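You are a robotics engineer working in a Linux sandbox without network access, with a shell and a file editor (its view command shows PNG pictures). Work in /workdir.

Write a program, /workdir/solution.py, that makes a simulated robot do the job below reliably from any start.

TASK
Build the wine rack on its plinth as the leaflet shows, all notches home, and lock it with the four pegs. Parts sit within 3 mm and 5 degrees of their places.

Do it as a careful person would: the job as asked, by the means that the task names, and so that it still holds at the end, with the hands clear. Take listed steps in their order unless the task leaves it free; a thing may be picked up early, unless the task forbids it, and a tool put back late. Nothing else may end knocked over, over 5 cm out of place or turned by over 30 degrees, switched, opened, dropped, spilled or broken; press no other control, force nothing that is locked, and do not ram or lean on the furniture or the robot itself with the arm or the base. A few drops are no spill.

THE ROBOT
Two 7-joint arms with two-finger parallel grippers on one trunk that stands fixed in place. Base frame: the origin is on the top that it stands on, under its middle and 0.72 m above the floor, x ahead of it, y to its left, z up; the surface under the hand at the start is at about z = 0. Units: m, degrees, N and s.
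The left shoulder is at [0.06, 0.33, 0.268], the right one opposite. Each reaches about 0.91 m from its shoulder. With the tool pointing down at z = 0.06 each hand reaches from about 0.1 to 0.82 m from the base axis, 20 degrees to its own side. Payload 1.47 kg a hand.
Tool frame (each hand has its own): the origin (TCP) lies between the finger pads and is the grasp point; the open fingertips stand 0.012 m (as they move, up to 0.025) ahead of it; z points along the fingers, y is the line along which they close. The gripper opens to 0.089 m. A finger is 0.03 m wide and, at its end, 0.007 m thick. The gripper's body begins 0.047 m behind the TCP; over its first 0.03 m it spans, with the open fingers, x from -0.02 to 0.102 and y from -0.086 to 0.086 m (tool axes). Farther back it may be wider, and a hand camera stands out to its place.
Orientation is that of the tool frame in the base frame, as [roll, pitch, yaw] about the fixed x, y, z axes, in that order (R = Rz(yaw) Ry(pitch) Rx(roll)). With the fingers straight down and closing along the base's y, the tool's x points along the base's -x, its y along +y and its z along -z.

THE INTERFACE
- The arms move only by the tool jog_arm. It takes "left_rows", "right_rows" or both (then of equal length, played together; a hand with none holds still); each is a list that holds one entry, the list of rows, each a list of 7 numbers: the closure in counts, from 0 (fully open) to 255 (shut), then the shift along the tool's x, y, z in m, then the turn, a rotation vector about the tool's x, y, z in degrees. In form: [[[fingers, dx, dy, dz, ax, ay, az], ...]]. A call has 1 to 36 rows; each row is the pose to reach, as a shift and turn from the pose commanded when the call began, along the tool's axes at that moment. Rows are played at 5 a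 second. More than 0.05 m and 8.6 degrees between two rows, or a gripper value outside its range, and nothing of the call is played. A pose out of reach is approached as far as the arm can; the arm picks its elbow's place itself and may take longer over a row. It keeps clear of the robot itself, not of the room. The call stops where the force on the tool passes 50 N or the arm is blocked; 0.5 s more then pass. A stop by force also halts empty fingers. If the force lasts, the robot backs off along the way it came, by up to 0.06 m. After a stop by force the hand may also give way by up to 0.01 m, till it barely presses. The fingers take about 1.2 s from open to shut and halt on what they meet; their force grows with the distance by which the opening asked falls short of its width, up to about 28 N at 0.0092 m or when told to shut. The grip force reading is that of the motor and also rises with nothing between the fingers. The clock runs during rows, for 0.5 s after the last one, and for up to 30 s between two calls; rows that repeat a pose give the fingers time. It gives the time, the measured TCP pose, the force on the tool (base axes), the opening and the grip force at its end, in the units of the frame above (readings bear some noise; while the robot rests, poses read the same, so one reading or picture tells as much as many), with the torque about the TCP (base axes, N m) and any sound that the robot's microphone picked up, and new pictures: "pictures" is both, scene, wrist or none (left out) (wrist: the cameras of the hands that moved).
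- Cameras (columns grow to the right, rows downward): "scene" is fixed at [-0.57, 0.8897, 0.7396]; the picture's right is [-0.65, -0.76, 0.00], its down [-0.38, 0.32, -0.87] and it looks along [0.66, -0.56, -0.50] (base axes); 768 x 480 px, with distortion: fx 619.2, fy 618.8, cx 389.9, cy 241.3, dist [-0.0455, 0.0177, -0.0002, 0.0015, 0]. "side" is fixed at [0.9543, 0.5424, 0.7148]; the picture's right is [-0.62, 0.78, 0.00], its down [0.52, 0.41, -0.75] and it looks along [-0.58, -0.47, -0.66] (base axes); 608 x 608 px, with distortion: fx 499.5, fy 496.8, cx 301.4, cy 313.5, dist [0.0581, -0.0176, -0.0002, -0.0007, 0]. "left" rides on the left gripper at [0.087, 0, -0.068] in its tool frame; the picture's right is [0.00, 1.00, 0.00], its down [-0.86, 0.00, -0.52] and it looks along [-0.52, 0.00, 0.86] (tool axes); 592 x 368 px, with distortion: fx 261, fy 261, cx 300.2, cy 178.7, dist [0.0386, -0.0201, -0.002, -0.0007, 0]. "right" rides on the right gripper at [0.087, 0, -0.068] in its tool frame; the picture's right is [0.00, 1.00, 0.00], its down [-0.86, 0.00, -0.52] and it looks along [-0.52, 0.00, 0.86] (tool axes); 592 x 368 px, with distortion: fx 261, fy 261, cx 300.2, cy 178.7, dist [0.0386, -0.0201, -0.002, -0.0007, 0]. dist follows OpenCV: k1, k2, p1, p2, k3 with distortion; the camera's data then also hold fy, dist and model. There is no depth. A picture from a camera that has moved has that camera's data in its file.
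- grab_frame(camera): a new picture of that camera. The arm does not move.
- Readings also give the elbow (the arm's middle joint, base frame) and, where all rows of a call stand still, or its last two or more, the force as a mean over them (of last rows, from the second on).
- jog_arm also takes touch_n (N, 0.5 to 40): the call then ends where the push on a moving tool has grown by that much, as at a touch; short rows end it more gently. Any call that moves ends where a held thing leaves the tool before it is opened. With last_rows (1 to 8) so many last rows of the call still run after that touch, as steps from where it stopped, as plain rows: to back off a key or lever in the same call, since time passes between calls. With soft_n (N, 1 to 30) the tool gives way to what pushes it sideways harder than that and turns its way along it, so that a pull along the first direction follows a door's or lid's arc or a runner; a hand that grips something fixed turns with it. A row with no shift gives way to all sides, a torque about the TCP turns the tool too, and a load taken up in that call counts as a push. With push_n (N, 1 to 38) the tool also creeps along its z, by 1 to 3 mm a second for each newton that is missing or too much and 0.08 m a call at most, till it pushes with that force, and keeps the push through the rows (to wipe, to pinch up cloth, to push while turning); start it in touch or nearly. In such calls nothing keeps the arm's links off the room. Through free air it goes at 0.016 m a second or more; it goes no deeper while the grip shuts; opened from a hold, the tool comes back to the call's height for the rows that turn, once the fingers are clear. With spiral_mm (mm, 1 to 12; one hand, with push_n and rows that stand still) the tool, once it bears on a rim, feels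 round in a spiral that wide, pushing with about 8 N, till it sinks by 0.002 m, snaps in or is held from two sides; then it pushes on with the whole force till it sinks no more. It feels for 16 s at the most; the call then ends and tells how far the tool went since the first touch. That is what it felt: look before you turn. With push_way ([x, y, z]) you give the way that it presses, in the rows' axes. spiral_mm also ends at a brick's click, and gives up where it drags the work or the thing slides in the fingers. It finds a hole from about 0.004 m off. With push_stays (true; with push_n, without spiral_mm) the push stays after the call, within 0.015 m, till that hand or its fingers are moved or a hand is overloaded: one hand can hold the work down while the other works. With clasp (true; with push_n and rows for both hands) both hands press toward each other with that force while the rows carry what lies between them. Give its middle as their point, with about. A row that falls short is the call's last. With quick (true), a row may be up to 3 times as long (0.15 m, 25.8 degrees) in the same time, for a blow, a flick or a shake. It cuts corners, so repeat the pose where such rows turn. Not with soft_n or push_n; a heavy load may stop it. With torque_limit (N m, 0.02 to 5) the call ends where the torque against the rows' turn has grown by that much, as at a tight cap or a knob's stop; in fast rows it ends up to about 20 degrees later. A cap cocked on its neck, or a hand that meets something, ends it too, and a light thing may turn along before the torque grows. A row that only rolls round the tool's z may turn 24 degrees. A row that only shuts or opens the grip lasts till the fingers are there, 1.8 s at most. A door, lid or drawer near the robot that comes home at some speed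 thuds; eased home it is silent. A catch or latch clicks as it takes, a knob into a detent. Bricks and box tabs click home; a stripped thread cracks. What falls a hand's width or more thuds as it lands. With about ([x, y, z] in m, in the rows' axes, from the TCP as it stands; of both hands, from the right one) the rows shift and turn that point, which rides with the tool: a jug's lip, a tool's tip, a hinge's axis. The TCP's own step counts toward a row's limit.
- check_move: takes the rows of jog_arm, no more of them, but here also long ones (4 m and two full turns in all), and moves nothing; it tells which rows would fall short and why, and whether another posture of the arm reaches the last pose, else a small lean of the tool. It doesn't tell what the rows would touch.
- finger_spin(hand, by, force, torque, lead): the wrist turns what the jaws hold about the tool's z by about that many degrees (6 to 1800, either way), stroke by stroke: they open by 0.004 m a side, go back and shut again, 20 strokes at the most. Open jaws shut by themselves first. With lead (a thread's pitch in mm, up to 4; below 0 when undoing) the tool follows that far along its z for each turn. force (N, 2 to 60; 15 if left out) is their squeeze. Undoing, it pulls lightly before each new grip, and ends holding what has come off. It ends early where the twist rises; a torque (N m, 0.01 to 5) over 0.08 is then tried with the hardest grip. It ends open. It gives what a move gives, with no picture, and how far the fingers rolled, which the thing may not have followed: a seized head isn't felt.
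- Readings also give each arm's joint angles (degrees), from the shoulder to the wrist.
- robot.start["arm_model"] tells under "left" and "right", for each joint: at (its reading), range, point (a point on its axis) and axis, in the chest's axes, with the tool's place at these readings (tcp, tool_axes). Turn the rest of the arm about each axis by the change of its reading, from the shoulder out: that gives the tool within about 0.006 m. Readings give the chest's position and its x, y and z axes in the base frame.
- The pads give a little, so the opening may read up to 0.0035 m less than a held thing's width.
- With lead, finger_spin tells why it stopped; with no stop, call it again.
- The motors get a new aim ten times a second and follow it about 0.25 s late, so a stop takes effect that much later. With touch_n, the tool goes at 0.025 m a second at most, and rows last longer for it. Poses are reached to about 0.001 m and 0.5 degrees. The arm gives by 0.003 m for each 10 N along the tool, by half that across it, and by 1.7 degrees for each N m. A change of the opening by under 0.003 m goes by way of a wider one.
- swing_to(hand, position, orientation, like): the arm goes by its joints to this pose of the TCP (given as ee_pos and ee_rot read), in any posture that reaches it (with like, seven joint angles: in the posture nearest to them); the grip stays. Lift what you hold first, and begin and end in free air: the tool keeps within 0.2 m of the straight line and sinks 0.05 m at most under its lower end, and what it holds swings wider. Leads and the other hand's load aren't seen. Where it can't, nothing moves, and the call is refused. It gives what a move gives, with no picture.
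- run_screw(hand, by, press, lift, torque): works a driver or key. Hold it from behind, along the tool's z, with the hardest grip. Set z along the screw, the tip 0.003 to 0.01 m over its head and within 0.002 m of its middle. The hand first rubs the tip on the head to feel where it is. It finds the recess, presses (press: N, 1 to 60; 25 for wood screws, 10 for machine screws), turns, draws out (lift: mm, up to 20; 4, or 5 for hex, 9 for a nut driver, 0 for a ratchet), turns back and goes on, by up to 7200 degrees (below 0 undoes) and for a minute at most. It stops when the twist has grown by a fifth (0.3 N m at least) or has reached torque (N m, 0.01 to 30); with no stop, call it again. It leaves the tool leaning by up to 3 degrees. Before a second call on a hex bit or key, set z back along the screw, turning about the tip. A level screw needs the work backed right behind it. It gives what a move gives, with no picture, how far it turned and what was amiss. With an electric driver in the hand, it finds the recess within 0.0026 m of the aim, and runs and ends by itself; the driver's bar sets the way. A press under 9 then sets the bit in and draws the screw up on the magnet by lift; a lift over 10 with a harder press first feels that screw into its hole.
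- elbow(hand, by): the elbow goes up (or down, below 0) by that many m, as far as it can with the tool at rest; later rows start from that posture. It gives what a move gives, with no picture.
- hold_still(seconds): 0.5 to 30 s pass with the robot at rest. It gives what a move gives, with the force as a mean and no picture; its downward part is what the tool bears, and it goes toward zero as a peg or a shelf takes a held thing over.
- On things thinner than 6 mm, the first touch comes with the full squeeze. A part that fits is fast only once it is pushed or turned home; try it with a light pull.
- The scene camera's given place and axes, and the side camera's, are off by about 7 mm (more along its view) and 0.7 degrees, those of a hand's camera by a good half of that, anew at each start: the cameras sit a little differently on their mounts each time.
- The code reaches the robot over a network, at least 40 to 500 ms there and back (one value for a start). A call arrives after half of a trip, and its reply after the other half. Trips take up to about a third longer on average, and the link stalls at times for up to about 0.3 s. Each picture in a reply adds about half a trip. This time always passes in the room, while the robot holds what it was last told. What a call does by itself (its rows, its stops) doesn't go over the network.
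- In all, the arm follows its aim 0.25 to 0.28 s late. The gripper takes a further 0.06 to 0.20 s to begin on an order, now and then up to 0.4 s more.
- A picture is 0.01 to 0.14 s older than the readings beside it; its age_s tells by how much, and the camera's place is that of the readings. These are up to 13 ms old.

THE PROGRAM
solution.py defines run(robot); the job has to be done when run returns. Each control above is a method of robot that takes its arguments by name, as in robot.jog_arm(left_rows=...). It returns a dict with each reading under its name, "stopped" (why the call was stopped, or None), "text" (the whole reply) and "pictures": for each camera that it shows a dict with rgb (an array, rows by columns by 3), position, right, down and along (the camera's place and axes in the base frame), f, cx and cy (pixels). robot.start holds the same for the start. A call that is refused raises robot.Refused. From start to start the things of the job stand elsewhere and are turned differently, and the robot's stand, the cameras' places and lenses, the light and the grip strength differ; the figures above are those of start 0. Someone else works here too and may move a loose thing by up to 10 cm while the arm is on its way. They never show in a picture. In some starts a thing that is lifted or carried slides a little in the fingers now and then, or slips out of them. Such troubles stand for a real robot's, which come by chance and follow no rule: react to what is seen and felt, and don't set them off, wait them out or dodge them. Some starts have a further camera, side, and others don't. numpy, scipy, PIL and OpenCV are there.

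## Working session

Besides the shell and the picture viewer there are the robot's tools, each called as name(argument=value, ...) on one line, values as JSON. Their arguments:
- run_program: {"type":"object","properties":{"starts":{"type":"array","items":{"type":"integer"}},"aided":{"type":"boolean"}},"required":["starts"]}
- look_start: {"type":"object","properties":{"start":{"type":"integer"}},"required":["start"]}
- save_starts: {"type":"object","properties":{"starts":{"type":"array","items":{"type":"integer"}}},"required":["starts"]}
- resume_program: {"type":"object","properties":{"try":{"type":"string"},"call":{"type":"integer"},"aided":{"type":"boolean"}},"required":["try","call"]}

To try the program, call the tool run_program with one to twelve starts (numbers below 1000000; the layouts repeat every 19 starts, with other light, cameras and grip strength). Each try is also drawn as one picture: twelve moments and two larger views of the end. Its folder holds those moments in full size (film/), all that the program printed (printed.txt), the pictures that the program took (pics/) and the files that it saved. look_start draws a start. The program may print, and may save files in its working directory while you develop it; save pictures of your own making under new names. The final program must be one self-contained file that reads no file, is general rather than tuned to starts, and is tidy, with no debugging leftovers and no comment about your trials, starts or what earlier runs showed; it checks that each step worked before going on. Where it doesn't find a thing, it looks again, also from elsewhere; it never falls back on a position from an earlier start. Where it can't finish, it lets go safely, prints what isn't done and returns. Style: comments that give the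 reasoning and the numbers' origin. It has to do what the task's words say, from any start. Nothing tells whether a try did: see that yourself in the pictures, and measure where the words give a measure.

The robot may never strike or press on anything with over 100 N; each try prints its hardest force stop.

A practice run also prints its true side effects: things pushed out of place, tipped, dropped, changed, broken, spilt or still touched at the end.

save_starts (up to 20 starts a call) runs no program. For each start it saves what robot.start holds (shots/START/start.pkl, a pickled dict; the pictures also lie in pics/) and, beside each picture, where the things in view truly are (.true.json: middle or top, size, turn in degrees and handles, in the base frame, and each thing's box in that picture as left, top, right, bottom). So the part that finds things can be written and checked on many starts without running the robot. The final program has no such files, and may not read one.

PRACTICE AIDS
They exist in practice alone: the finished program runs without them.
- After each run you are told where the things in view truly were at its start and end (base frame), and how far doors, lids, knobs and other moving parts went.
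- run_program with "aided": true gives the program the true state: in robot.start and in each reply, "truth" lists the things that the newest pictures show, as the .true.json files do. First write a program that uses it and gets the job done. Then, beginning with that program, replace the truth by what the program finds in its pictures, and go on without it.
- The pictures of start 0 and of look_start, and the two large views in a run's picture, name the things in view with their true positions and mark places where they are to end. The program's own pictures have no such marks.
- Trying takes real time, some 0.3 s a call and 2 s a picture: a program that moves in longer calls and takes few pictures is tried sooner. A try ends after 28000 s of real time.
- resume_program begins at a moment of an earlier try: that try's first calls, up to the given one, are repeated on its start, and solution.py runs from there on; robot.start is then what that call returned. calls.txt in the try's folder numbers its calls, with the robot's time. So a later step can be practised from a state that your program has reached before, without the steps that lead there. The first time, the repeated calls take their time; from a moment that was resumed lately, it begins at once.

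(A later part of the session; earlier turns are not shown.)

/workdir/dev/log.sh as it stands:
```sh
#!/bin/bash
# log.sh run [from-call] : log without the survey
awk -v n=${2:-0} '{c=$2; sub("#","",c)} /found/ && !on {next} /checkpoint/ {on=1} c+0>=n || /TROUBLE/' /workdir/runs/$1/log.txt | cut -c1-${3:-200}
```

run_program(starts=[0,2,3,4,6,7,8,11])

```text
start 0: the program ran to its end; ended at 201 s after 84 calls; force stops 0; side effects: slot runner a is still touched; picture: runs/015_start0/film.png
truly, at the start (base frame, m): rack plinth middle [0.38, -0.03, 0.011], turned -90.0 degrees; notched runner middle [0.057, -0.163, 0.015], turned -91.0 degrees; notched runner middle [0.332, -0.564, 0.015], turned 158.0 degrees; scalloped rail middle [0.18, 0.304, 0.022], turned -89.0 degrees; scalloped rail middle [0.266, 0.34, 0.028], turned -90.0 degrees; side panel middle [0.469, -0.287, 0.059], turned 0.0 degrees; side panel middle [0.469, -0.339, 0.059], turned 0.0 degrees; scalloped rail middle [0.308, 0.34, 0.028], turned -90.0 degrees; scalloped rail middle [0.35, 0.34, 0.028], turned -90.0 degrees; side panel middle [0.469, -0.391, 0.059], turned 0.0 degrees; side panel middle [0.469, -0.443, 0.059], turned 0.0 degrees; scalloped rail middle [0.392, 0.34, 0.028], turned -90.0 degrees; scalloped rail middle [0.434, 0.34, 0.028], turned -90.0 degrees; dark top bar middle [0.3, -0.365, 0.023], turned -90.0 degrees; dark top bar middle [0.342, -0.365, 0.023], turned -90.0 degrees; locking peg middle [0.089, 0.177, 0.007], turned 160.0 degrees
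truly, at the end (base frame, m): rack plinth middle [0.38, -0.03, 0.011], turned -90.0 degrees; notched runner middle [0.057, -0.143, 0.065], turned -91.0 degrees; notched runner middle [0.379, 0.118, 0.028], turned 0.0 degrees; scalloped rail middle [0.18, 0.304, 0.022], turned -89.0 degrees; scalloped rail middle [0.266, 0.34, 0.028], turned -90.0 degrees; side panel middle [0.469, -0.287, 0.059], turned 0.0 degrees; side panel middle [0.469, -0.339, 0.059], turned 0.0 degrees; scalloped rail middle [0.308, 0.34, 0.028], turned -90.0 degrees; scalloped rail middle [0.35, 0.34, 0.028], turned -90.0 degrees; side panel middle [0.469, -0.391, 0.059], turned 0.0 degrees; side panel middle [0.469, -0.443, 0.059], turned 0.0 degrees; scalloped rail middle [0.392, 0.34, 0.028], turned -90.0 degrees; scalloped rail middle [0.434, 0.34, 0.028], turned -90.0 degrees; dark top bar middle [0.3, -0.365, 0.023], turned -90.0 degrees; dark top bar middle [0.342, -0.365, 0.023], turned -90.0 degrees; locking peg middle [0.089, 0.177, 0.007], turned 160.0 degrees
TROUBLE the left arm's swing was refused: it found no way there; nothing moved
1 201.0 43

start 2: the program ran to its end; ended at 201 s after 90 calls; force stops 0; side effects: none; picture: runs/015_start2/film.png
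truly, at the start (base frame, m): rack plinth middle [0.488, -0.18, 0.011], turned -155.0 degrees; notched runner middle [0.096, -0.549, 0.015], turned 62.0 degrees; notched runner middle [0.153, -0.331, 0.015], turned 100.0 degrees; scalloped rail middle [0.224, 0.24, 0.028], turned -90.0 degrees; scalloped rail middle [0.266, 0.24, 0.028], turned -90.0 degrees; side panel middle [0.469, -0.387, 0.059], turned 0.0 degrees; side panel middle [0.469, -0.439, 0.059], turned 0.0 degrees; scalloped rail middle [0.308, 0.24, 0.028], turned -90.0 degrees; scalloped rail middle [0.35, 0.24, 0.028], turned -90.0 degrees; side panel middle [0.469, -0.491, 0.059], turned 0.0 degrees; side panel middle [0.469, -0.543, 0.059], turned 0.0 degrees; scalloped rail middle [0.392, 0.24, 0.028], turned -90.0 degrees; scalloped rail middle [0.434, 0.24, 0.028], turned -90.0 degrees; dark top bar middle [0.3, -0.465, 0.023], turned -90.0 degrees; dark top bar middle [0.384, -0.663, 0.017], turned -157.0 degrees; locking peg middle [0.157, 0.086, 0.007], turned -17.0 degrees
truly, at the end (base frame, m): rack plinth middle [0.488, -0.18, 0.011], turned -155.0 degrees; notched runner middle [0.622, -0.118, 0.028], turned 115.0 degrees; notched runner middle [0.153, -0.331, 0.015], turned 100.0 degrees; scalloped rail middle [0.224, 0.24, 0.028], turned -90.0 degrees; scalloped rail middle [0.266, 0.24, 0.028], turned -90.0 degrees; side panel middle [0.469, -0.387, 0.059], turned 0.0 degrees; side panel middle [0.469, -0.439, 0.059], turned 0.0 degrees; scalloped rail middle [0.308, 0.24, 0.028], turned -90.0 degrees; scalloped rail middle [0.35, 0.24, 0.028], turned -90.0 degrees; side panel middle [0.469, -0.491, 0.059], turned 0.0 degrees; side panel middle [0.469, -0.543, 0.059],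 turned 0.0 degrees; scalloped rail middle [0.392, 0.24, 0.028], turned -90.0 degrees; scalloped rail middle [0.434, 0.24, 0.028], turned -90.0 degrees; dark top bar middle [0.3, -0.465, 0.023], turned -90.0 degrees; dark top bar middle [0.384, -0.663, 0.017], turned -157.0 degrees; locking peg middle [0.157, 0.086, 0.007], turned -17.0 degrees
TROUBLE the fingers did not get to the runner at (0.152, -0.330, 0.014): out of reach
1 200.7 52

start 3: the program ran to its end; ended at 833 s after 400 calls; force stops 0; side effects: slot peg is still touched; picture: runs/015_start3/film.png
truly, at the start (base frame, m): rack plinth middle [0.468, 0.179, 0.011], turned -164.0 degrees; notched runner middle [0.122, -0.039, 0.015], turned 97.0 degrees; notched runner middle [0.358, -0.383, 0.015], turned 47.0 degrees; scalloped rail middle [0.224, 0.54, 0.028], turned -90.0 degrees; scalloped rail middle [0.266, 0.54, 0.028], turned -90.0 degrees; side panel middle [0.469, -0.087, 0.059], turned 0.0 degrees; side panel middle [0.469, -0.139, 0.059], turned 0.0 degrees; scalloped rail middle [0.308, 0.54, 0.028], turned -90.0 degrees; scalloped rail middle [0.124, 0.605, 0.022], turned -82.0 degrees; side panel middle [0.469, -0.191, 0.059], turned 0.0 degrees; side panel middle [0.469, -0.243, 0.059], turned 0.0 degrees; scalloped rail middle [0.392, 0.54, 0.028], turned -90.0 degrees; scalloped rail middle [0.434, 0.54, 0.028], turned -90.0 degrees; dark top bar middle [0.3, -0.165, 0.023], turned -90.0 degrees; dark top bar middle [0.342, -0.165, 0.023], turned -90.0 degrees; locking peg middle [0.344, -0.014, 0.007], turned -6.0 degrees
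truly, at the end (base frame, m): rack plinth middle [0.468, 0.179, 0.011], turned -164.0 degrees; notched runner middle [0.326, 0.138, 0.028], turned -74.0 degrees; scalloped rail middle [0.451, 0.243, 0.26], turned -164.0 degrees; scalloped rail middle [0.451, 0.243, 0.152], turned 16.0 degrees; side panel middle [0.611, 0.22, 0.098], turned 106.0 degrees; side panel middle [0.612, 0.221, 0.206], turned 106.0 degrees; scalloped rail middle [0.487, 0.118, 0.152], turned -164.0 degrees; scalloped rail middle [0.487, 0.117, 0.26], turned 16.0 degrees; side panel middle [0.327, 0.139, 0.206], turned -74.0 degrees; side panel middle [0.327, 0.139, 0.098], turned -74.0 degrees; scalloped rail middle [0.487, 0.117, 0.044], turned 16.0 degrees; scalloped rail middle [0.451, 0.242, 0.044], turned 16.0 degrees; dark top bar middle [0.611, 0.221, 0.278], turned 106.0 degrees; dark top bar middle [0.327, 0.14, 0.278], turned -74.0 degrees; locking peg middle [0.347, -0.014, 0.007], turned -7.0 degrees; locking peg middle [0.345, 0.078, 0.35], turned -119.0 degrees
TROUBLE the peg is not seen in the hand
14 831.8 93

start 4: the program ran to its end; ended at 688 s after 319 calls; force stops 0; side effects: none; picture: runs/015_start4/film.png
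truly, at the start (base frame, m): rack plinth middle [0.464, -0.048, 0.011], turned -28.0 degrees; notched runner middle [0.475, -0.527, 0.015], turned 163.0 degrees; notched runner middle [0.094, -0.243, 0.015], turned -168.0 degrees; scalloped rail middle [0.204, 0.284, 0.029], turned -95.0 degrees; scalloped rail middle [0.266, 0.34, 0.028], turned -90.0 degrees; side panel middle [0.469, -0.287, 0.059], turned 0.0 degrees; side panel middle [0.469, -0.339, 0.059], turned 0.0 degrees; scalloped rail middle [0.308, 0.34, 0.028], turned -90.0 degrees; scalloped rail middle [0.35, 0.34, 0.028], turned -90.0 degrees; side panel middle [0.469, -0.391, 0.059], turned 0.0 degrees; side panel middle [0.469, -0.443, 0.059], turned 0.0 degrees; scalloped rail middle [0.392, 0.34, 0.028], turned -90.0 degrees; scalloped rail middle [0.434, 0.34, 0.028], turned -90.0 degrees; dark top bar middle [0.3, -0.365, 0.023], turned -90.0 degrees; dark top bar middle [0.196, -0.496, 0.017], turned -30.0 degrees; locking peg middle [0.479, 0.172, 0.007], turned -22.0 degrees
truly, at the end (base frame, m): rack plinth middle [0.464, -0.048, 0.011], turned -28.0 degrees; notched runner middle [0.594, -0.117, 0.028], turned -118.0 degrees; notched runner middle [0.333, 0.022, 0.028], turned 62.0 degrees; scalloped rail middle [0.204, 0.284, 0.03], turned -96.0 degrees; scalloped rail middle [0.494, 0.01, 0.044], turned 152.0 degrees; side panel middle [0.333, 0.023, 0.098], turned 62.0 degrees; side panel middle [0.332, 0.023, 0.206], turned 62.0 degrees; scalloped rail middle [0.432, -0.103, 0.26], turned -28.0 degrees; scalloped rail middle [0.494, 0.01, 0.152], turned -28.0 degrees; side panel middle [0.593, -0.116, 0.206], turned 62.0 degrees; side panel middle [0.593, -0.117, 0.098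], turned -118.0 degrees; scalloped rail middle [0.432, -0.104, 0.152], turned -28.0 degrees; scalloped rail middle [0.432, -0.105, 0.044], turned -28.0 degrees; dark top bar middle [0.3, -0.365, 0.023], turned -90.0 degrees; dark top bar middle [0.196, -0.496, 0.017], turned -30.0 degrees; locking peg middle [0.479, 0.172, 0.007], turned -22.0 degrees
TROUBLE the right arm's swing stopped: stopped (right hand): the held thing left the tool; the commanded pose is now the measured one
11 688.2 95

start 6: the program ran to its end; ended at 207 s after 82 calls; force stops 0; side effects: none; picture: runs/015_start6/film.png
truly, at the start (base frame, m): rack plinth middle [0.536, 0.134, 0.011], turned -175.0 degrees; notched runner middle [0.867, 0.416, 0.018], turned -36.0 degrees; notched runner middle [0.717, 0.607, 0.015], turned 6.0 degrees; scalloped rail middle [0.776, -0.24, 0.028], turned 90.0 degrees; scalloped rail middle [0.734, -0.24, 0.028], turned 90.0 degrees; side panel middle [0.531, 0.387, 0.059], turned 180.0 degrees; side panel middle [0.531, 0.439, 0.059], turned 180.0 degrees; scalloped rail middle [0.692, -0.24, 0.028], turned 90.0 degrees; scalloped rail middle [0.65, -0.24, 0.028], turned 90.0 degrees; side panel middle [0.531, 0.491, 0.059], turned 180.0 degrees; side panel middle [0.531, 0.543, 0.059], turned 180.0 degrees; scalloped rail middle [0.608, -0.24, 0.028], turned 90.0 degrees; scalloped rail middle [0.566, -0.24, 0.028], turned 90.0 degrees; dark top bar middle [0.7, 0.465, 0.023], turned 90.0 degrees; dark top bar middle [0.528, 0.316, 0.017], turned 8.0 degrees; locking peg middle [0.754, 0.267, 0.007], turned -163.0 degrees
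truly, at the end (base frame, m): rack plinth middle [0.536, 0.134, 0.011], turned -175.0 degrees; notched runner middle [0.867, 0.416, 0.018], turned -36.0 degrees; notched runner middle [0.717, 0.607, 0.015], turned 6.0 degrees; scalloped rail middle [0.776, -0.24, 0.028], turned 90.0 degrees; scalloped rail middle [0.734, -0.24, 0.028], turned 90.0 degrees; side panel middle [0.531, 0.387, 0.059], turned 180.0 degrees; side panel middle [0.531, 0.439, 0.059], turned 180.0 degrees; scalloped rail middle [0.692, -0.24, 0.028], turned 90.0 degrees; scalloped rail middle [0.65, -0.24, 0.028], turned 90.0 degrees; side panel middle [0.531, 0.491, 0.059], turned 180.0 degrees; side panel middle [0.531, 0.543, 0.059], turned 180.0 degrees; scalloped rail middle [0.608, -0.24, 0.028], turned 90.0 degrees; scalloped rail middle [0.566, -0.24, 0.028], turned 90.0 degrees; dark top bar middle [0.7, 0.465, 0.023], turned 90.0 degrees; dark top bar middle [0.528, 0.316, 0.017], turned 8.0 degrees; locking peg middle [0.754, 0.267, 0.007], turned -163.0 degrees
TROUBLE the peg at (0.350, 0.561, 0.007) is not where it was put
0 206.4 59

start 7: the program ran to its end; ended at 864 s after 472 calls; force stops 0; side effects: slot peg is still touched; picture: runs/015_start7/film.png
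truly, at the start (base frame, m): rack plinth middle [0.51, 0.142, 0.011], turned 92.0 degrees; notched runner middle [0.73, 0.455, 0.02], turned -177.0 degrees; notched runner middle [0.824, 0.255, 0.015], turned 121.0 degrees; scalloped rail middle [0.676, -0.24, 0.028], turned 90.0 degrees; scalloped rail middle [0.634, -0.24, 0.028], turned 90.0 degrees; side panel middle [0.431, 0.387, 0.059], turned 180.0 degrees; side panel middle [0.431, 0.439, 0.059], turned 180.0 degrees; scalloped rail middle [0.592, -0.24, 0.028], turned 90.0 degrees; scalloped rail middle [0.55, -0.24, 0.028], turned 90.0 degrees; side panel middle [0.431, 0.491, 0.059], turned 180.0 degrees; side panel middle [0.431, 0.543, 0.059], turned 180.0 degrees; scalloped rail middle [0.508, -0.24, 0.028], turned 90.0 degrees; scalloped rail middle [0.466, -0.24, 0.028], turned 90.0 degrees; dark top bar middle [0.6, 0.465, 0.023], turned 90.0 degrees; dark top bar middle [0.649, 0.633, 0.017], turned 177.0 degrees; locking peg middle [0.802, -0.203, 0.007], turned -134.0 degrees
truly, at the end (base frame, m): rack plinth middle [0.51, 0.142, 0.011], turned 92.0 degrees; notched runner middle [0.505, 0.289, 0.028], turned -178.0 degrees; notched runner middle [0.516, -0.007, 0.028], turned 2.0 degrees; scalloped rail middle [0.445, 0.138, 0.152], turned 92.0 degrees; scalloped rail middle [0.575, 0.142, 0.26], turned -88.0 degrees; side panel middle [0.516, -0.007, 0.098], turned -178.0 degrees; side panel middle [0.504, 0.288, 0.206], turned -178.0 degrees; scalloped rail middle [0.445, 0.138, 0.26], turned 92.0 degrees; scalloped rail middle [0.575, 0.143, 0.152], turned -88.0 degrees; side panel middle [0.516, -0.008, 0.206], turned -178.0 degrees; side panel middle [0.505, 0.289, 0.098],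 turned -178.0 degrees; scalloped rail middle [0.446, 0.139, 0.044], turned -88.0 degrees; scalloped rail middle [0.575, 0.144, 0.044], turned 92.0 degrees; dark top bar middle [0.516, -0.008, 0.278], turned 2.0 degrees; dark top bar middle [0.505, 0.288, 0.278], turned -178.0 degrees; locking peg middle [0.802, -0.203, 0.007], turned -134.0 degrees
TROUBLE the right arm's swing was refused: it found no way there; nothing moved
16 863.8 127

start 8: the program ran to its end; ended at 142 s after 61 calls; force stops 0; side effects: slot peg is still touched; picture: runs/015_start8/film.png
truly, at the start (base frame, m): rack plinth middle [0.544, 0.135, 0.011], turned 92.0 degrees; notched runner middle [0.842, 0.315, 0.015], turned 101.0 degrees; notched runner middle [0.741, 0.463, 0.015], turned 80.0 degrees; scalloped rail middle [0.814, -0.218, 0.022], turned 53.0 degrees; scalloped rail middle [0.634, -0.24, 0.028], turned 90.0 degrees; side panel middle [0.431, 0.387, 0.059], turned 180.0 degrees; side panel middle [0.431, 0.439, 0.059], turned 180.0 degrees; scalloped rail middle [0.592, -0.24, 0.028], turned 90.0 degrees; scalloped rail middle [0.55, -0.24, 0.028], turned 90.0 degrees; side panel middle [0.431, 0.491, 0.059], turned 180.0 degrees; side panel middle [0.431, 0.543, 0.059], turned 180.0 degrees; scalloped rail middle [0.508, -0.24, 0.028], turned 90.0 degrees; scalloped rail middle [0.466, -0.24, 0.028], turned 90.0 degrees; dark top bar middle [0.6, 0.465, 0.023], turned 90.0 degrees; dark top bar middle [0.376, 0.676, 0.017], turned 160.0 degrees; locking peg middle [0.787, 0.102, 0.007], turned -17.0 degrees
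truly, at the end (base frame, m): rack plinth middle [0.544, 0.135, 0.011], turned 92.0 degrees; notched runner middle [0.842, 0.315, 0.015], turned 101.0 degrees; notched runner middle [0.741, 0.463, 0.015], turned 80.0 degrees; scalloped rail middle [0.814, -0.218, 0.022], turned 53.0 degrees; scalloped rail middle [0.634, -0.24, 0.028], turned 90.0 degrees; side panel middle [0.431, 0.387, 0.059], turned 180.0 degrees; side panel middle [0.431, 0.439, 0.059], turned 180.0 degrees; scalloped rail middle [0.592, -0.24, 0.028], turned 90.0 degrees; scalloped rail middle [0.55, -0.24, 0.028], turned 90.0 degrees; side panel middle [0.431, 0.491, 0.059], turned 180.0 degrees; side panel middle [0.431, 0.543, 0.059], turned 180.0 degrees; scalloped rail middle [0.508, -0.24, 0.028], turned 90.0 degrees; scalloped rail middle [0.466, -0.24, 0.028], turned 90.0 degrees; dark top bar middle [0.6, 0.465, 0.023], turned 90.0 degrees; dark top bar middle [0.376, 0.676, 0.017], turned 160.0 degrees; locking peg middle [0.787, 0.102, 0.007], turned -17.0 degrees
TROUBLE the left arm's swing was refused: it found no way there; nothing moved
0 137.6 47

start 11: the program ran to its end; ended at 888 s after 477 calls; force stops 0; side effects: slot peg is still touched; picture: runs/015_start11/film.png
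truly, at the start (base frame, m): rack plinth middle [0.427, 0.157, 0.011], turned 6.0 degrees; notched runner middle [0.684, 0.465, 0.021], turned 90.0 degrees; notched runner middle [0.642, 0.465, 0.021], turned 90.0 degrees; scalloped rail middle [0.676, -0.24, 0.028], turned 90.0 degrees; scalloped rail middle [0.634, -0.24, 0.028], turned 90.0 degrees; side panel middle [0.431, 0.387, 0.059], turned 180.0 degrees; side panel middle [0.431, 0.439, 0.059], turned 180.0 degrees; scalloped rail middle [0.854, -0.196, 0.022], turned -84.0 degrees; scalloped rail middle [0.55, -0.24, 0.028], turned 90.0 degrees; side panel middle [0.431, 0.491, 0.059], turned 180.0 degrees; side panel middle [0.431, 0.543, 0.059], turned 180.0 degrees; scalloped rail middle [0.413, -0.303, 0.022], turned 96.0 degrees; scalloped rail middle [0.466, -0.24, 0.028], turned 90.0 degrees; dark top bar middle [0.776, 0.265, 0.017], turned 84.0 degrees; dark top bar middle [0.422, 0.645, 0.017], turned 138.0 degrees; locking peg middle [0.715, 0.122, 0.007], turned 17.0 degrees
truly, at the end (base frame, m): rack plinth middle [0.427, 0.157, 0.011], turned 6.0 degrees; notched runner middle [0.28, 0.141, 0.028], turned -84.0 degrees; notched runner middle [0.574, 0.173, 0.028], turned -84.0 degrees; scalloped rail middle [0.434, 0.093, 0.152], turned 6.0 degrees; scalloped rail middle [0.419, 0.222, 0.152], turned -174.0 degrees; side panel middle [0.574, 0.174, 0.098], turned -84.0 degrees; side panel middle [0.28, 0.141, 0.206], turned -84.0 degrees; scalloped rail middle [0.419, 0.223, 0.26], turned -174.0 degrees; scalloped rail middle [0.434, 0.093, 0.044], turned 6.0 degrees; side panel middle [0.574, 0.174, 0.206], turned -84.0 degrees; side panel middle [0.28, 0.141, 0.098], turned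 96.0 degrees; scalloped rail middle [0.434, 0.093, 0.26], turned 6.0 degrees; scalloped rail middle [0.42, 0.222, 0.044], turned 6.0 degrees; dark top bar middle [0.28, 0.141, 0.278], turned 97.0 degrees; dark top bar middle [0.574, 0.175, 0.278], turned 97.0 degrees; locking peg middle [0.273, 0.206, 0.349], turned -22.0 degrees
TROUBLE the peg is not seen in the hand
16 887.4 127
```

```bash
cd /workdir; dev/log.sh 015_start11 0 170 | grep -v "in hand\|checkpoint" | head -150
```

```text
 116.2 #50 take left peg at (0.859, 0.327, 0.008) 11.254 (-5.7 -26.0 7.6 | -0.33 66.58 77.34) 0.027
 141.3 #56   measure peg 0.606 52 0.515 (-0.5 0.1 1.1 | 0.06 1.73 -0.01)
 143.7 #58   measure peg 0.579 104 0.505 (-0.2 -0.1 -0.1 | 0.35 0.11 -0.00)
 147.9 #60   down None (-0.6 0.8 0.2 | -0.16 -0.14 -0.03) [-0.1 -0.8  0.5]
 149.6 #61   shut 0.018 28.400 (-0.3 0.7 0.6 | -0.12 -0.11 0.05) [-0.1 -0.3 -0.3]
 151.5 #62   lift None 0.018 [0.1 0.  0.3]
 151.5 #62 set down left peg (564.2 -10.0 10.9 | -82.39 9.91 -88.68)
 159.8 #65   down (-0.3 1.3 -0.8 | -0.11 -0.06 -0.39) [ 0.1 -0.3  1.9] [0.   0.03 0.03] None
 163.0 #68   measure peg 0.693 52 0.592 (-0.8 0.1 -3.2 | -0.04 -0.43 0.06)
 163.0 #68 take left peg at (0.716, 0.122, 0.005) 23.134 (-7.0 -24.1 11.0 | 71.88 -63.46 -170.87) 0.027
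 173.2 #71   measure peg 0.647 49 0.535 (1.4 0.1 0.0 | -0.03 0.26 -0.04)
 174.8 #73   measure peg 0.701 93 0.573 (0.0 0.2 -0.4 | -0.14 -0.01 0.00)
 178.9 #75   down None (-0.1 -0.8 -1.1 | -0.15 0.01 0.27) [0.9 0.9 1.5]
 180.5 #76   shut 0.020 27.700 (0.3 -1.0 -0.2 | 0.33 -0.31 0.30) [-0.1  0.  -0.1]
 182.2 #77   lift None 0.020 [-0.2  0.1 -0.1]
 182.2 #77 set down left peg (444.2 -9.9 10.9 | -82.47 4.96 -89.35)
 191.9 #80   down (0.0 1.2 -1.2 | -0.06 0.06 -0.08) [-0.9 -0.6 -0.8] [-0.01 -0.01  0.  ] None
 194.9 #83   measure peg 0.642 49 0.510 (9.0 -0.7 -0.2 | 0.52 5.32 -0.67)
 194.9 #83 take left runner at (0.642, 0.464, 0.020) 1.500 (0.0 0.0 35.1 | 180.00 0.00 0.00) 0.030
 200.0 #86   measure runner 0.680 75 0.423 (-1.4 0.1 -0.5 | 0.02 -0.65 0.06)
 201.7 #88   measure runner 0.692 143 0.470 (1.9 0.0 0.0 | 0.02 0.51 0.00)
 205.8 #90   down None (0.1 0.1 0.3 | 0.17 0.02 0.19) [0.2 1.3 0.1]
 207.5 #91   shut 0.014 28.200 (0.1 0.1 -0.0 | 0.07 0.02 0.19) [ 0.8 -0.2 -0.9]
 209.2 #92   lift None 0.014 [ 0.2  0.1 -0.2]
 209.2 #92 fit left runner (-148.0 -0.0 13.0 | 0.00 0.00 90.00) [ 17.024   23.2428   0.     111.5134  -0.0784  45.1739 -66.8798]
 227.5 #96   watched True [ 63.3  22.2   0.9 114.5 -81.4  43.6 -58. ]
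 227.5 #98   measure plinth 0.787 77 0.761 (1.1 -0.3 0.4 | 0.02 0.06 0.09)
 227.5 #98   measure runner 0.713 62 0.695 (-0.4 0.1 1.6 | 0.11 0.00 0.02)
 227.5 #98   measure runner 0.663 99 0.614 (0.5 -0.4 -0.1 | -0.04 0.24 0.02)
 231.9 #101   creep (-0.7 0.3 10.9 | -0.28 0.04 -0.09) [-0.1 -1.  -0.7] [0.03 0.01 0.02]
 234.3 #102   sink (-0.1 0.1 0.4 | -0.38 0.14 -0.09) [-0.1 -0.4  1.4] [0.03 0.01 0.01] True
 237.4 #106   measure plinth 0.725 214 0.658 (-0.1 -0.0 0.0 | 0.06 -0.01 0.04)
 237.4 #106   measure runner 0.708 155 0.591 (-0.1 0.7 -0.0 | 1.13 -0.12 -0.16)
 237.4 #106 take left runner at (0.685, 0.465, 0.021) 1.500 (0.0 0.0 35.1 | 180.00 0.00 0.00) 0.030
 241.8 #108   measure runner 0.760 75 0.554 (-0.5 -0.5 -0.4 | -0.06 -0.20 -0.06)
 243.4 #110   measure runner 0.760 146 0.541 (-0.1 -0.0 -0.4 | -0.16 0.04 0.04)
 248.3 #112   down None (-0.0 -0.0 -0.2 | -0.19 0.28 0.04) [0.9 0.1 0.8]
 250.0 #113   shut 0.014 27.500 (-0.0 0.2 0.1 | -0.19 0.17 -0.46) [-0.1 -1.1  0.5]
 251.3 #114   lift None 0.014 [-0.1  0.  -0.2]
 251.3 #114 fit left runner (148.0 0.0 13.0 | 0.00 0.00 -90.00) [ 40.8057 -20.1118   0.     164.0053  -0.3329  36.1153 137.2437]
 262.6 #117   watched True [ 31.4  46.9   2.4  70.4  39.2  98.  -59.8]
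 262.6 #119   measure plinth 0.804 53 0.786 (-1.1 0.3 0.1 | 0.02 -0.00 -0.10)
 262.6 #119   measure runner 0.723 96 0.666 (0.3 0.2 0.9 | 0.15 0.15 -0.00)
 262.6 #119   measure runner 0.694 137 0.659 (0.1 -0.1 -0.0 | 0.12 -0.07 -0.05)
 267.0 #122   creep (-0.4 0.8 9.5 | 0.00 0.20 -0.03) [ 0.2 -0.5  0.2] [-0.03 -0.01  0.02]
 269.3 #123   sink (-0.5 0.1 -0.1 | 0.00 -0.10 -0.03) [-1.1 -0.5  0.2] [0.07 0.02 0.04] True
 272.5 #127   measure plinth 0.726 209 0.675 (-0.1 0.1 0.0 | -0.06 -0.07 0.07)
 272.5 #127   measure runner 0.703 157 0.612 (-0.1 0.2 0.2 | 0.47 -0.03 -0.12)
 272.5 #127 take left rail at (0.466, -0.240, 0.028) 1.579 (0.0 0.0 30.1 | 180.00 0.00 0.00) 0.030
 280.6 #130   measure rail 0.808 104 0.636 (-0.4 0.2 -0.1 | 0.21 -0.02 -0.04)
 282.1 #132   measure rail 0.801 196 0.611 (0.0 0.2 -0.2 | 0.28 -0.11 0.00)
 286.4 #134   down None (-0.3 1.2 -0.2 | 0.32 0.10 0.17) [0.6 0.6 0.4]
 288.1 #135   shut 0.014 27.600 (-0.6 0.6 0.3 | 0.42 0.10 0.07) [-1.7  0.  -0.3]
 289.9 #136   lift None 0.014 [ 0.2  0.1 -2. ]
 289.9 #136 fit left rail (-0.0 -65.0 22.0 | 0.00 0.00 180.00) [ 16.7731  -5.6346   0.     146.6522  -0.11    38.8279  23.0011]
 298.6 #138   watched True [ 22.8  37.2  -0.3  94.8  65.9  78.3 149.5]
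 298.6 #140   measure plinth 0.624 170 0.518 (0.8 -0.6 -0.0 | 0.05 -0.06 0.10)
 298.6 #140   measure rail 0.771 146 0.745 (-0.5 0.3 0.6 | 0.29 0.25 0.27)
 298.6 #140   measure rail 0.711 168 0.581 (0.2 0.0 -0.1 | 0.30 -0.06 -0.14)
 298.6 #140   measure runner 0.717 58 0.558 (-0.0 -0.1 -0.1 | 0.06 0.00 -0.00)
 298.6 #140   measure runner 0.646 22 0.576 (-0.2 -0.3 -0.2 | 0.12 -0.03 0.09)
 303.0 #143   creep (0.1 -1.2 23.0 | 0.04 -0.10 0.24) [ 0.5  0.  -0.5] [-0.03  0.02  0.03]
 306.7 #144   sink (0.2 -0.5 0.6 | 0.04 0.00 0.14) [-0.3 -0.2  0. ] [-0.01  0.05  0.02] True
 309.8 #148   measure plinth 0.680 396 0.638 (-0.0 0.7 -0.1 | -0.02 0.05 0.08)
 309.8 #148   measure rail 0.728 271 0.648 (0.1 0.4 0.1 | 0.82 0.01 -0.01)
 309.8 #148 take right rail at (0.550, -0.240, 0.028) 1.579 (0.0 0.0 30.1 | 180.00 0.00 0.00) 0.030
 320.0 #152   measure rail 0.781 102 0.536 (0.3 0.1 -0.1 | 0.23 -0.05 -0.03)
 321.6 #154   measure rail 0.796 185 0.581 (-0.1 0.1 -0.0 | 0.30 0.02 -0.02)
 325.7 #156   down None (0.4 0.5 -0.8 | -0.13 -0.08 -0.16) [-0.1  0.9  0.4]
 327.4 #157   shut 0.014 27.900 (0.4 0.2 -0.8 | -0.13 -0.08 0.14) [-0.2  0.3  0.1]
 328.7 #158   lift None 0.014 [ 0.1  0.5 -0.5]
 328.7 #158 fit right rail (0.0 65.0 22.0 | 0.00 0.00 180.00) [ 48.45    26.0351   0.     103.7482  -0.0052  50.2662  42.1308]
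 339.3 #162   watched True [-13.2  23.1  -2.9 115.7  49.7  90.4 134.1]
 339.3 #164   measure plinth 0.629 293 0.584 (-0.3 0.0 -0.4 | 0.09 -0.04 -0.13)
 339.3 #164   measure rail 0.704 102 0.666 (0.5 -0.2 0.2 | -0.19 -0.18 -0.13)
 339.3 #164   measure rail 0.684 120 0.639 (-0.2 -0.2 -0.1 | -0.10 -0.01 0.06)
 339.3 #164   measure runner 0.614 20 0.566 (0.0 0.0 0.0 | 0.00 -0.00 0.00)
 339.3 #164   measure runner 0.162 5 0.242 (0.0 -0.0 -0.0 | 0.01 0.00 -0.01)
 343.9 #167   creep (-0.9 -1.1 23.4 | -0.16 0.24 -0.16) [-0.1  1.5 -1.5] [ 0.   -0.01  0.01]
 347.7 #168   sink (0.2 -0.2 0.4 | -0.16 -0.06 -0.16) [-0.2  0.2  0.8] [ 0.   -0.16 -0.06] True
 350.8 #172   measure plinth 0.653 527 0.578 (-0.0 -0.1 0.1 | 0.02 0.01 -0.10)
 350.8 #172   measure rail 0.705 253 0.615 (-0.0 -0.1 0.0 | -0.43 -0.10 0.02)
 350.8 #172 take left side panel at (0.431, 0.387, 0.058) 0.909 (0.0 0.0 98.1 | 180.00 0.00 180.00) 0.030
 357.0 #175   measure side panel 0.752 72 0.535 (0.8 -0.4 -0.2 | -0.00 -0.04 0.04)
 358.6 #177   measure side panel 0.722 144 0.503 (0.2 0.2 -0.4 | 0.01 -0.09 -0.02)
 362.6 #179   down None (1.3 0.3 -0.2 | -0.36 -0.07 -0.06) [-0.3 -0.9 -0.7]
 364.4 #180   shut 0.014 28.100 (1.4 0.2 -0.6 | -0.16 0.13 -0.06) [0.1 0.7 0.1]
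 366.9 #181   lift None 0.014 [-0.2 -0.4 -2.6]
 366.9 #181 fit left side panel (-148.0 -0.0 45.0 | 0.00 0.00 90.00) [ 16.8408  14.4722   0.     104.7537   0.0009  60.7435 112.9374]
 377.6 #184   watched True [  66.7   20.6    2.9  117.4  -89.6   55.7 -148.9]
 377.6 #186   measure plinth 0.693 414 0.680 (0.1 -0.2 0.4 | -0.02 -0.04 0.10)
 377.6 #186   measure side panel 0.776 59 0.721 (-1.8 0.2 1.7 | 0.05 0.27 -0.13)
 377.6 #186   measure side panel 0.664 92 0.581 (0.0 0.1 -0.1 | -0.04 0.13 0.05)
 377.6 #186   measure rail 0.667 140 0.632 (0.2 -0.2 0.1 | 0.30 -0.01 0.06)
 377.6 #186   measure rail 0.733 181 0.677 (-0.0 -0.0 0.2 | -0.33 0.01 0.01)
 382.2 #189   creep (0.9 -0.1 22.6 | 0.23 -0.21 0.03) [-1.   0.6 -0.6] [-0.02 -0.02  0.04]
 385.1 #190   sink (-0.5 0.7 7.4 | 0.23 -0.11 0.03) [ 0.7  0.  -0.7] [0.   0.01 0.01] True
 388.2 #191   wiggle (0.1 -0.2 0.4 | -0.27 0.29 0.03) [-0.9  1.7  2.6] [0.09 0.06 0.  ] None
 389.9 #192   sink (0.2 -0.4 0.5 | -0.07 0.19 0.03) [ 1.3 -0.6  0. ] [ 0.14 -0.04  0.  ] True
 392.9 #196   measure plinth 0.657 552 0.622 (0.4 0.3 0.0 | -0.02 0.06 -0.01)
 392.9 #196   measure side panel 0.679 178 0.548 (0.6 0.1 -0.2 | 0.14 0.04 -0.01)
 392.9 #196 take left side panel at (0.431, 0.543, 0.058) 0.909 (0.0 0.0 98.1 | 180.00 0.00 180.00) 0.030
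 401.0 #199   measure side panel 0.728 75 0.496 (0.9 -0.1 -0.3 | 0.01 -0.09 0.03)
 402.6 #201   measure side panel 0.747 150 0.541 (0.2 0.5 -0.3 | 0.27 -0.14 0.01)
 406.7 #203   down None (0.2 -0.6 -0.4 | 0.31 -0.04 -0.13) [0.6 0.  0.8]
 408.4 #204   shut 0.014 27.600 (0.2 -0.5 -0.3 | -0.09 -0.24 -0.13) [ 0.8  0.2 -0.3]
 411.1 #205   lift None 0.014 [-0.3 -0.3 -0.4]
 411.1 #205 fit left side panel (148.0 0.0 45.0 | 0.00 -0.00 -90.00) [ 40.8356 -34.5079   0.     153.8382  -0.1344  60.7372 -42.913 ]
 417.1 #208   watched True [ 31.4  44.4   1.9  67.6  40.1 102.5 -56.6]
 417.1 #210   measure plinth 0.716 556 0.685 (-0.2 0.1 -0.8 | -0.07 -0.01 -0.05)
 417.1 #210   measure side panel 0.675 96 0.591 (-0.9 0.5 2.0 | 0.29 0.30 -0.04)
 417.1 #210   measure side panel 0.657 128 0.595 (-0.1 0.4 -0.3 | 0.06 -0.11 -0.01)
 417.1 #210   measure rail 0.754 251 0.718 (-0.1 0.1 -0.2 | 0.18 0.01 0.01)
 417.1 #210   measure rail 0.689 175 0.612 (0.0 -0.1 -0.1 | -0.07 0.01 -0.03)
 421.5 #213   creep (0.7 -0.3 22.9 | 0.08 -0.21 -0.04) [-0.6  0.9 -1.5] [ 0.01 -0.01  0.02]
 424.0 #214   sink (0.2 -0.4 10.8 | -0.02 -0.21 -0.04) [ 0.   0.6 -1.5] [-0.01  0.02  0.01] True
 427.2 #215   wiggle (-0.7 0.6 1.0 | 0.08 0.09 -0.14) [ 0.4 -1.2  2.8] [ 0.14 -0.04 -0.03] None
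 428.4 #216   sink (-0.2 0.9 0.9 | 0.38 -0.01 -0.04) [-0.3  0.9  0.8] [-0.05  0.01  0.  ] True
 431.6 #220   measure plinth 0.713 653 0.674 (-0.0 0.0 0.1 | -0.06 0.03 0.00)
 431.6 #220   measure side panel 0.727 146 0.645 (-0.1 1.8 0.5 | 0.98 0.14 0.01)
 431.6 #220 take right rail at (0.676, -0.240, 0.028) 1.579 (0.0 0.0 30.1 | 180.00 0.00 0.00) 0.030
 435.7 #222   measure rail 0.778 102 0.569 (0.4 0.0 -0.1 | 0.26 -0.09 -0.02)
 438.1 #224   measure rail 0.787 186 0.590 (-0.1 0.1 -0.1 | 0.35 0.00 -0.03)
 442.1 #226   down None (-0.0 -0.5 0.3 | 0.22 -0.16 0.34) [ 0.1 -0.9  0.1]
 443.9 #227   shut 0.014 28.400 (-0.0 -0.5 0.2 | 0.22 -0.16 -0.16) [ 0.6 -0.3  0.6]
 445.6 #228   lift None 0.014 [ 0.6 -0.5 -0.8]
 445.6 #228 fit right rail (0.0 65.0 130.0 | 0.00 0.00 180.00) [48.4429 18.8804  0.     95.9114  0.0952 65.268  42.2621]
 456.2 #232   watched True [ -27.4    8.2   -3.6  140.2   65.6   96.9 -151.4]
 456.2 #234   measure plinth 0.671 625 0.617 (0.4 0.1 0.2 | -0.01 -0.06 0.02)
 456.2 #234   measure rail 0.729 157 0.701 (-0.5 -0.3 0.6 | -0.29 0.10 -0.15)
 456.2 #234   measure rail 0.718 176 0.699 (0.1 -0.1 -0.0 | -0.21 0.03 -0.04)
 456.2 #234   measure side panel 0.718 119 0.696 (0.1 -0.0 -0.0 | -0.03 -0.04 0.15)
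 456.2 #234   measure side panel 0.696 140 0.648 (-0.1 0.1 0.0 | 0.05 0.01 -0.02)
 460.9 #237   creep (0.6 -0.5 23.1 | 0.17 -0.14 -0.06) [ 0.1  0.5 -0.8] [0.02 0.01 0.01]
 464.7 #238   sink (0.7 0.2 0.6 | 0.17 -0.04 -0.06) [ 0.2 -0.4  0. ] [ 0.    0.04 -0.02] True
 467.8 #242   measure plinth 0.691 883 0.618 (-0.0 -0.1 0.1 | 0.10 -0.02 0.05)
 467.8 #242   measure rail 0.720 273 0.623 (0.0 -0.5 0.1 | -1.26 -0.08 0.05)
 467.8 #242 take right rail at (0.634, -0.240, 0.028) 1.579 (0.0 0.0 30.1 | 180.00 0.00 0.00) 0.030
 473.9 #245   measure rail 0.783 102 0.545 (0.1 0.3 -0.0 | 0.29 -0.02 0.00)
 475.6 #247   measure rail 0.772 191 0.511 (0.1 -0.0 -0.2 | 0.29 0.03 -0.04)
 479.8 #249   down None (-0.1 0.3 0.8 | -0.06 0.05 -0.05) [ 0.3 -0.7  0.5]
 481.4 #250   shut 0.014 27.800 (-0.1 0.2 0.6 | 0.04 0.05 -0.05) [-0.4 -0.3  0.2]
 482.8 #251   lift None 0.014 [ 0.4 -0.2 -0.9]
 482.8 #251 fit right rail (-0.0 -65.0 130.0 | 0.00 0.00 0.00) [  56.8839   40.9371    0.       61.8202    0.0087   77.3424 -129.3318]
 491.7 #255   watched True [ -46.9   19.1   -0.5  124.    51.3  107.3 -152. ]
 491.7 #257   measure plinth 0.655 946 0.600 (-0.5 -0.2 0.1 | -0.01 0.04 0.03)
 491.7 #257   measure rail 0.708 170 0.666 (-0.2 0.5 0.2 | 0.38 -0.05 -0.11)
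 491.7 #257   measure rail 0.694 186 0.653 (-0.2 0.1 0.0 | 0.30 -0.07 -0.22)
 491.7 #257   measure side panel 0.641 105 0.625 (0.1 -0.0 0.1 | 0.17 0.02 0.20)
 491.7 #257   measure side panel 0.702 84 0.685 (-0.1 -0.1 -0.0 | -0.02 0.02 -0.12)
```

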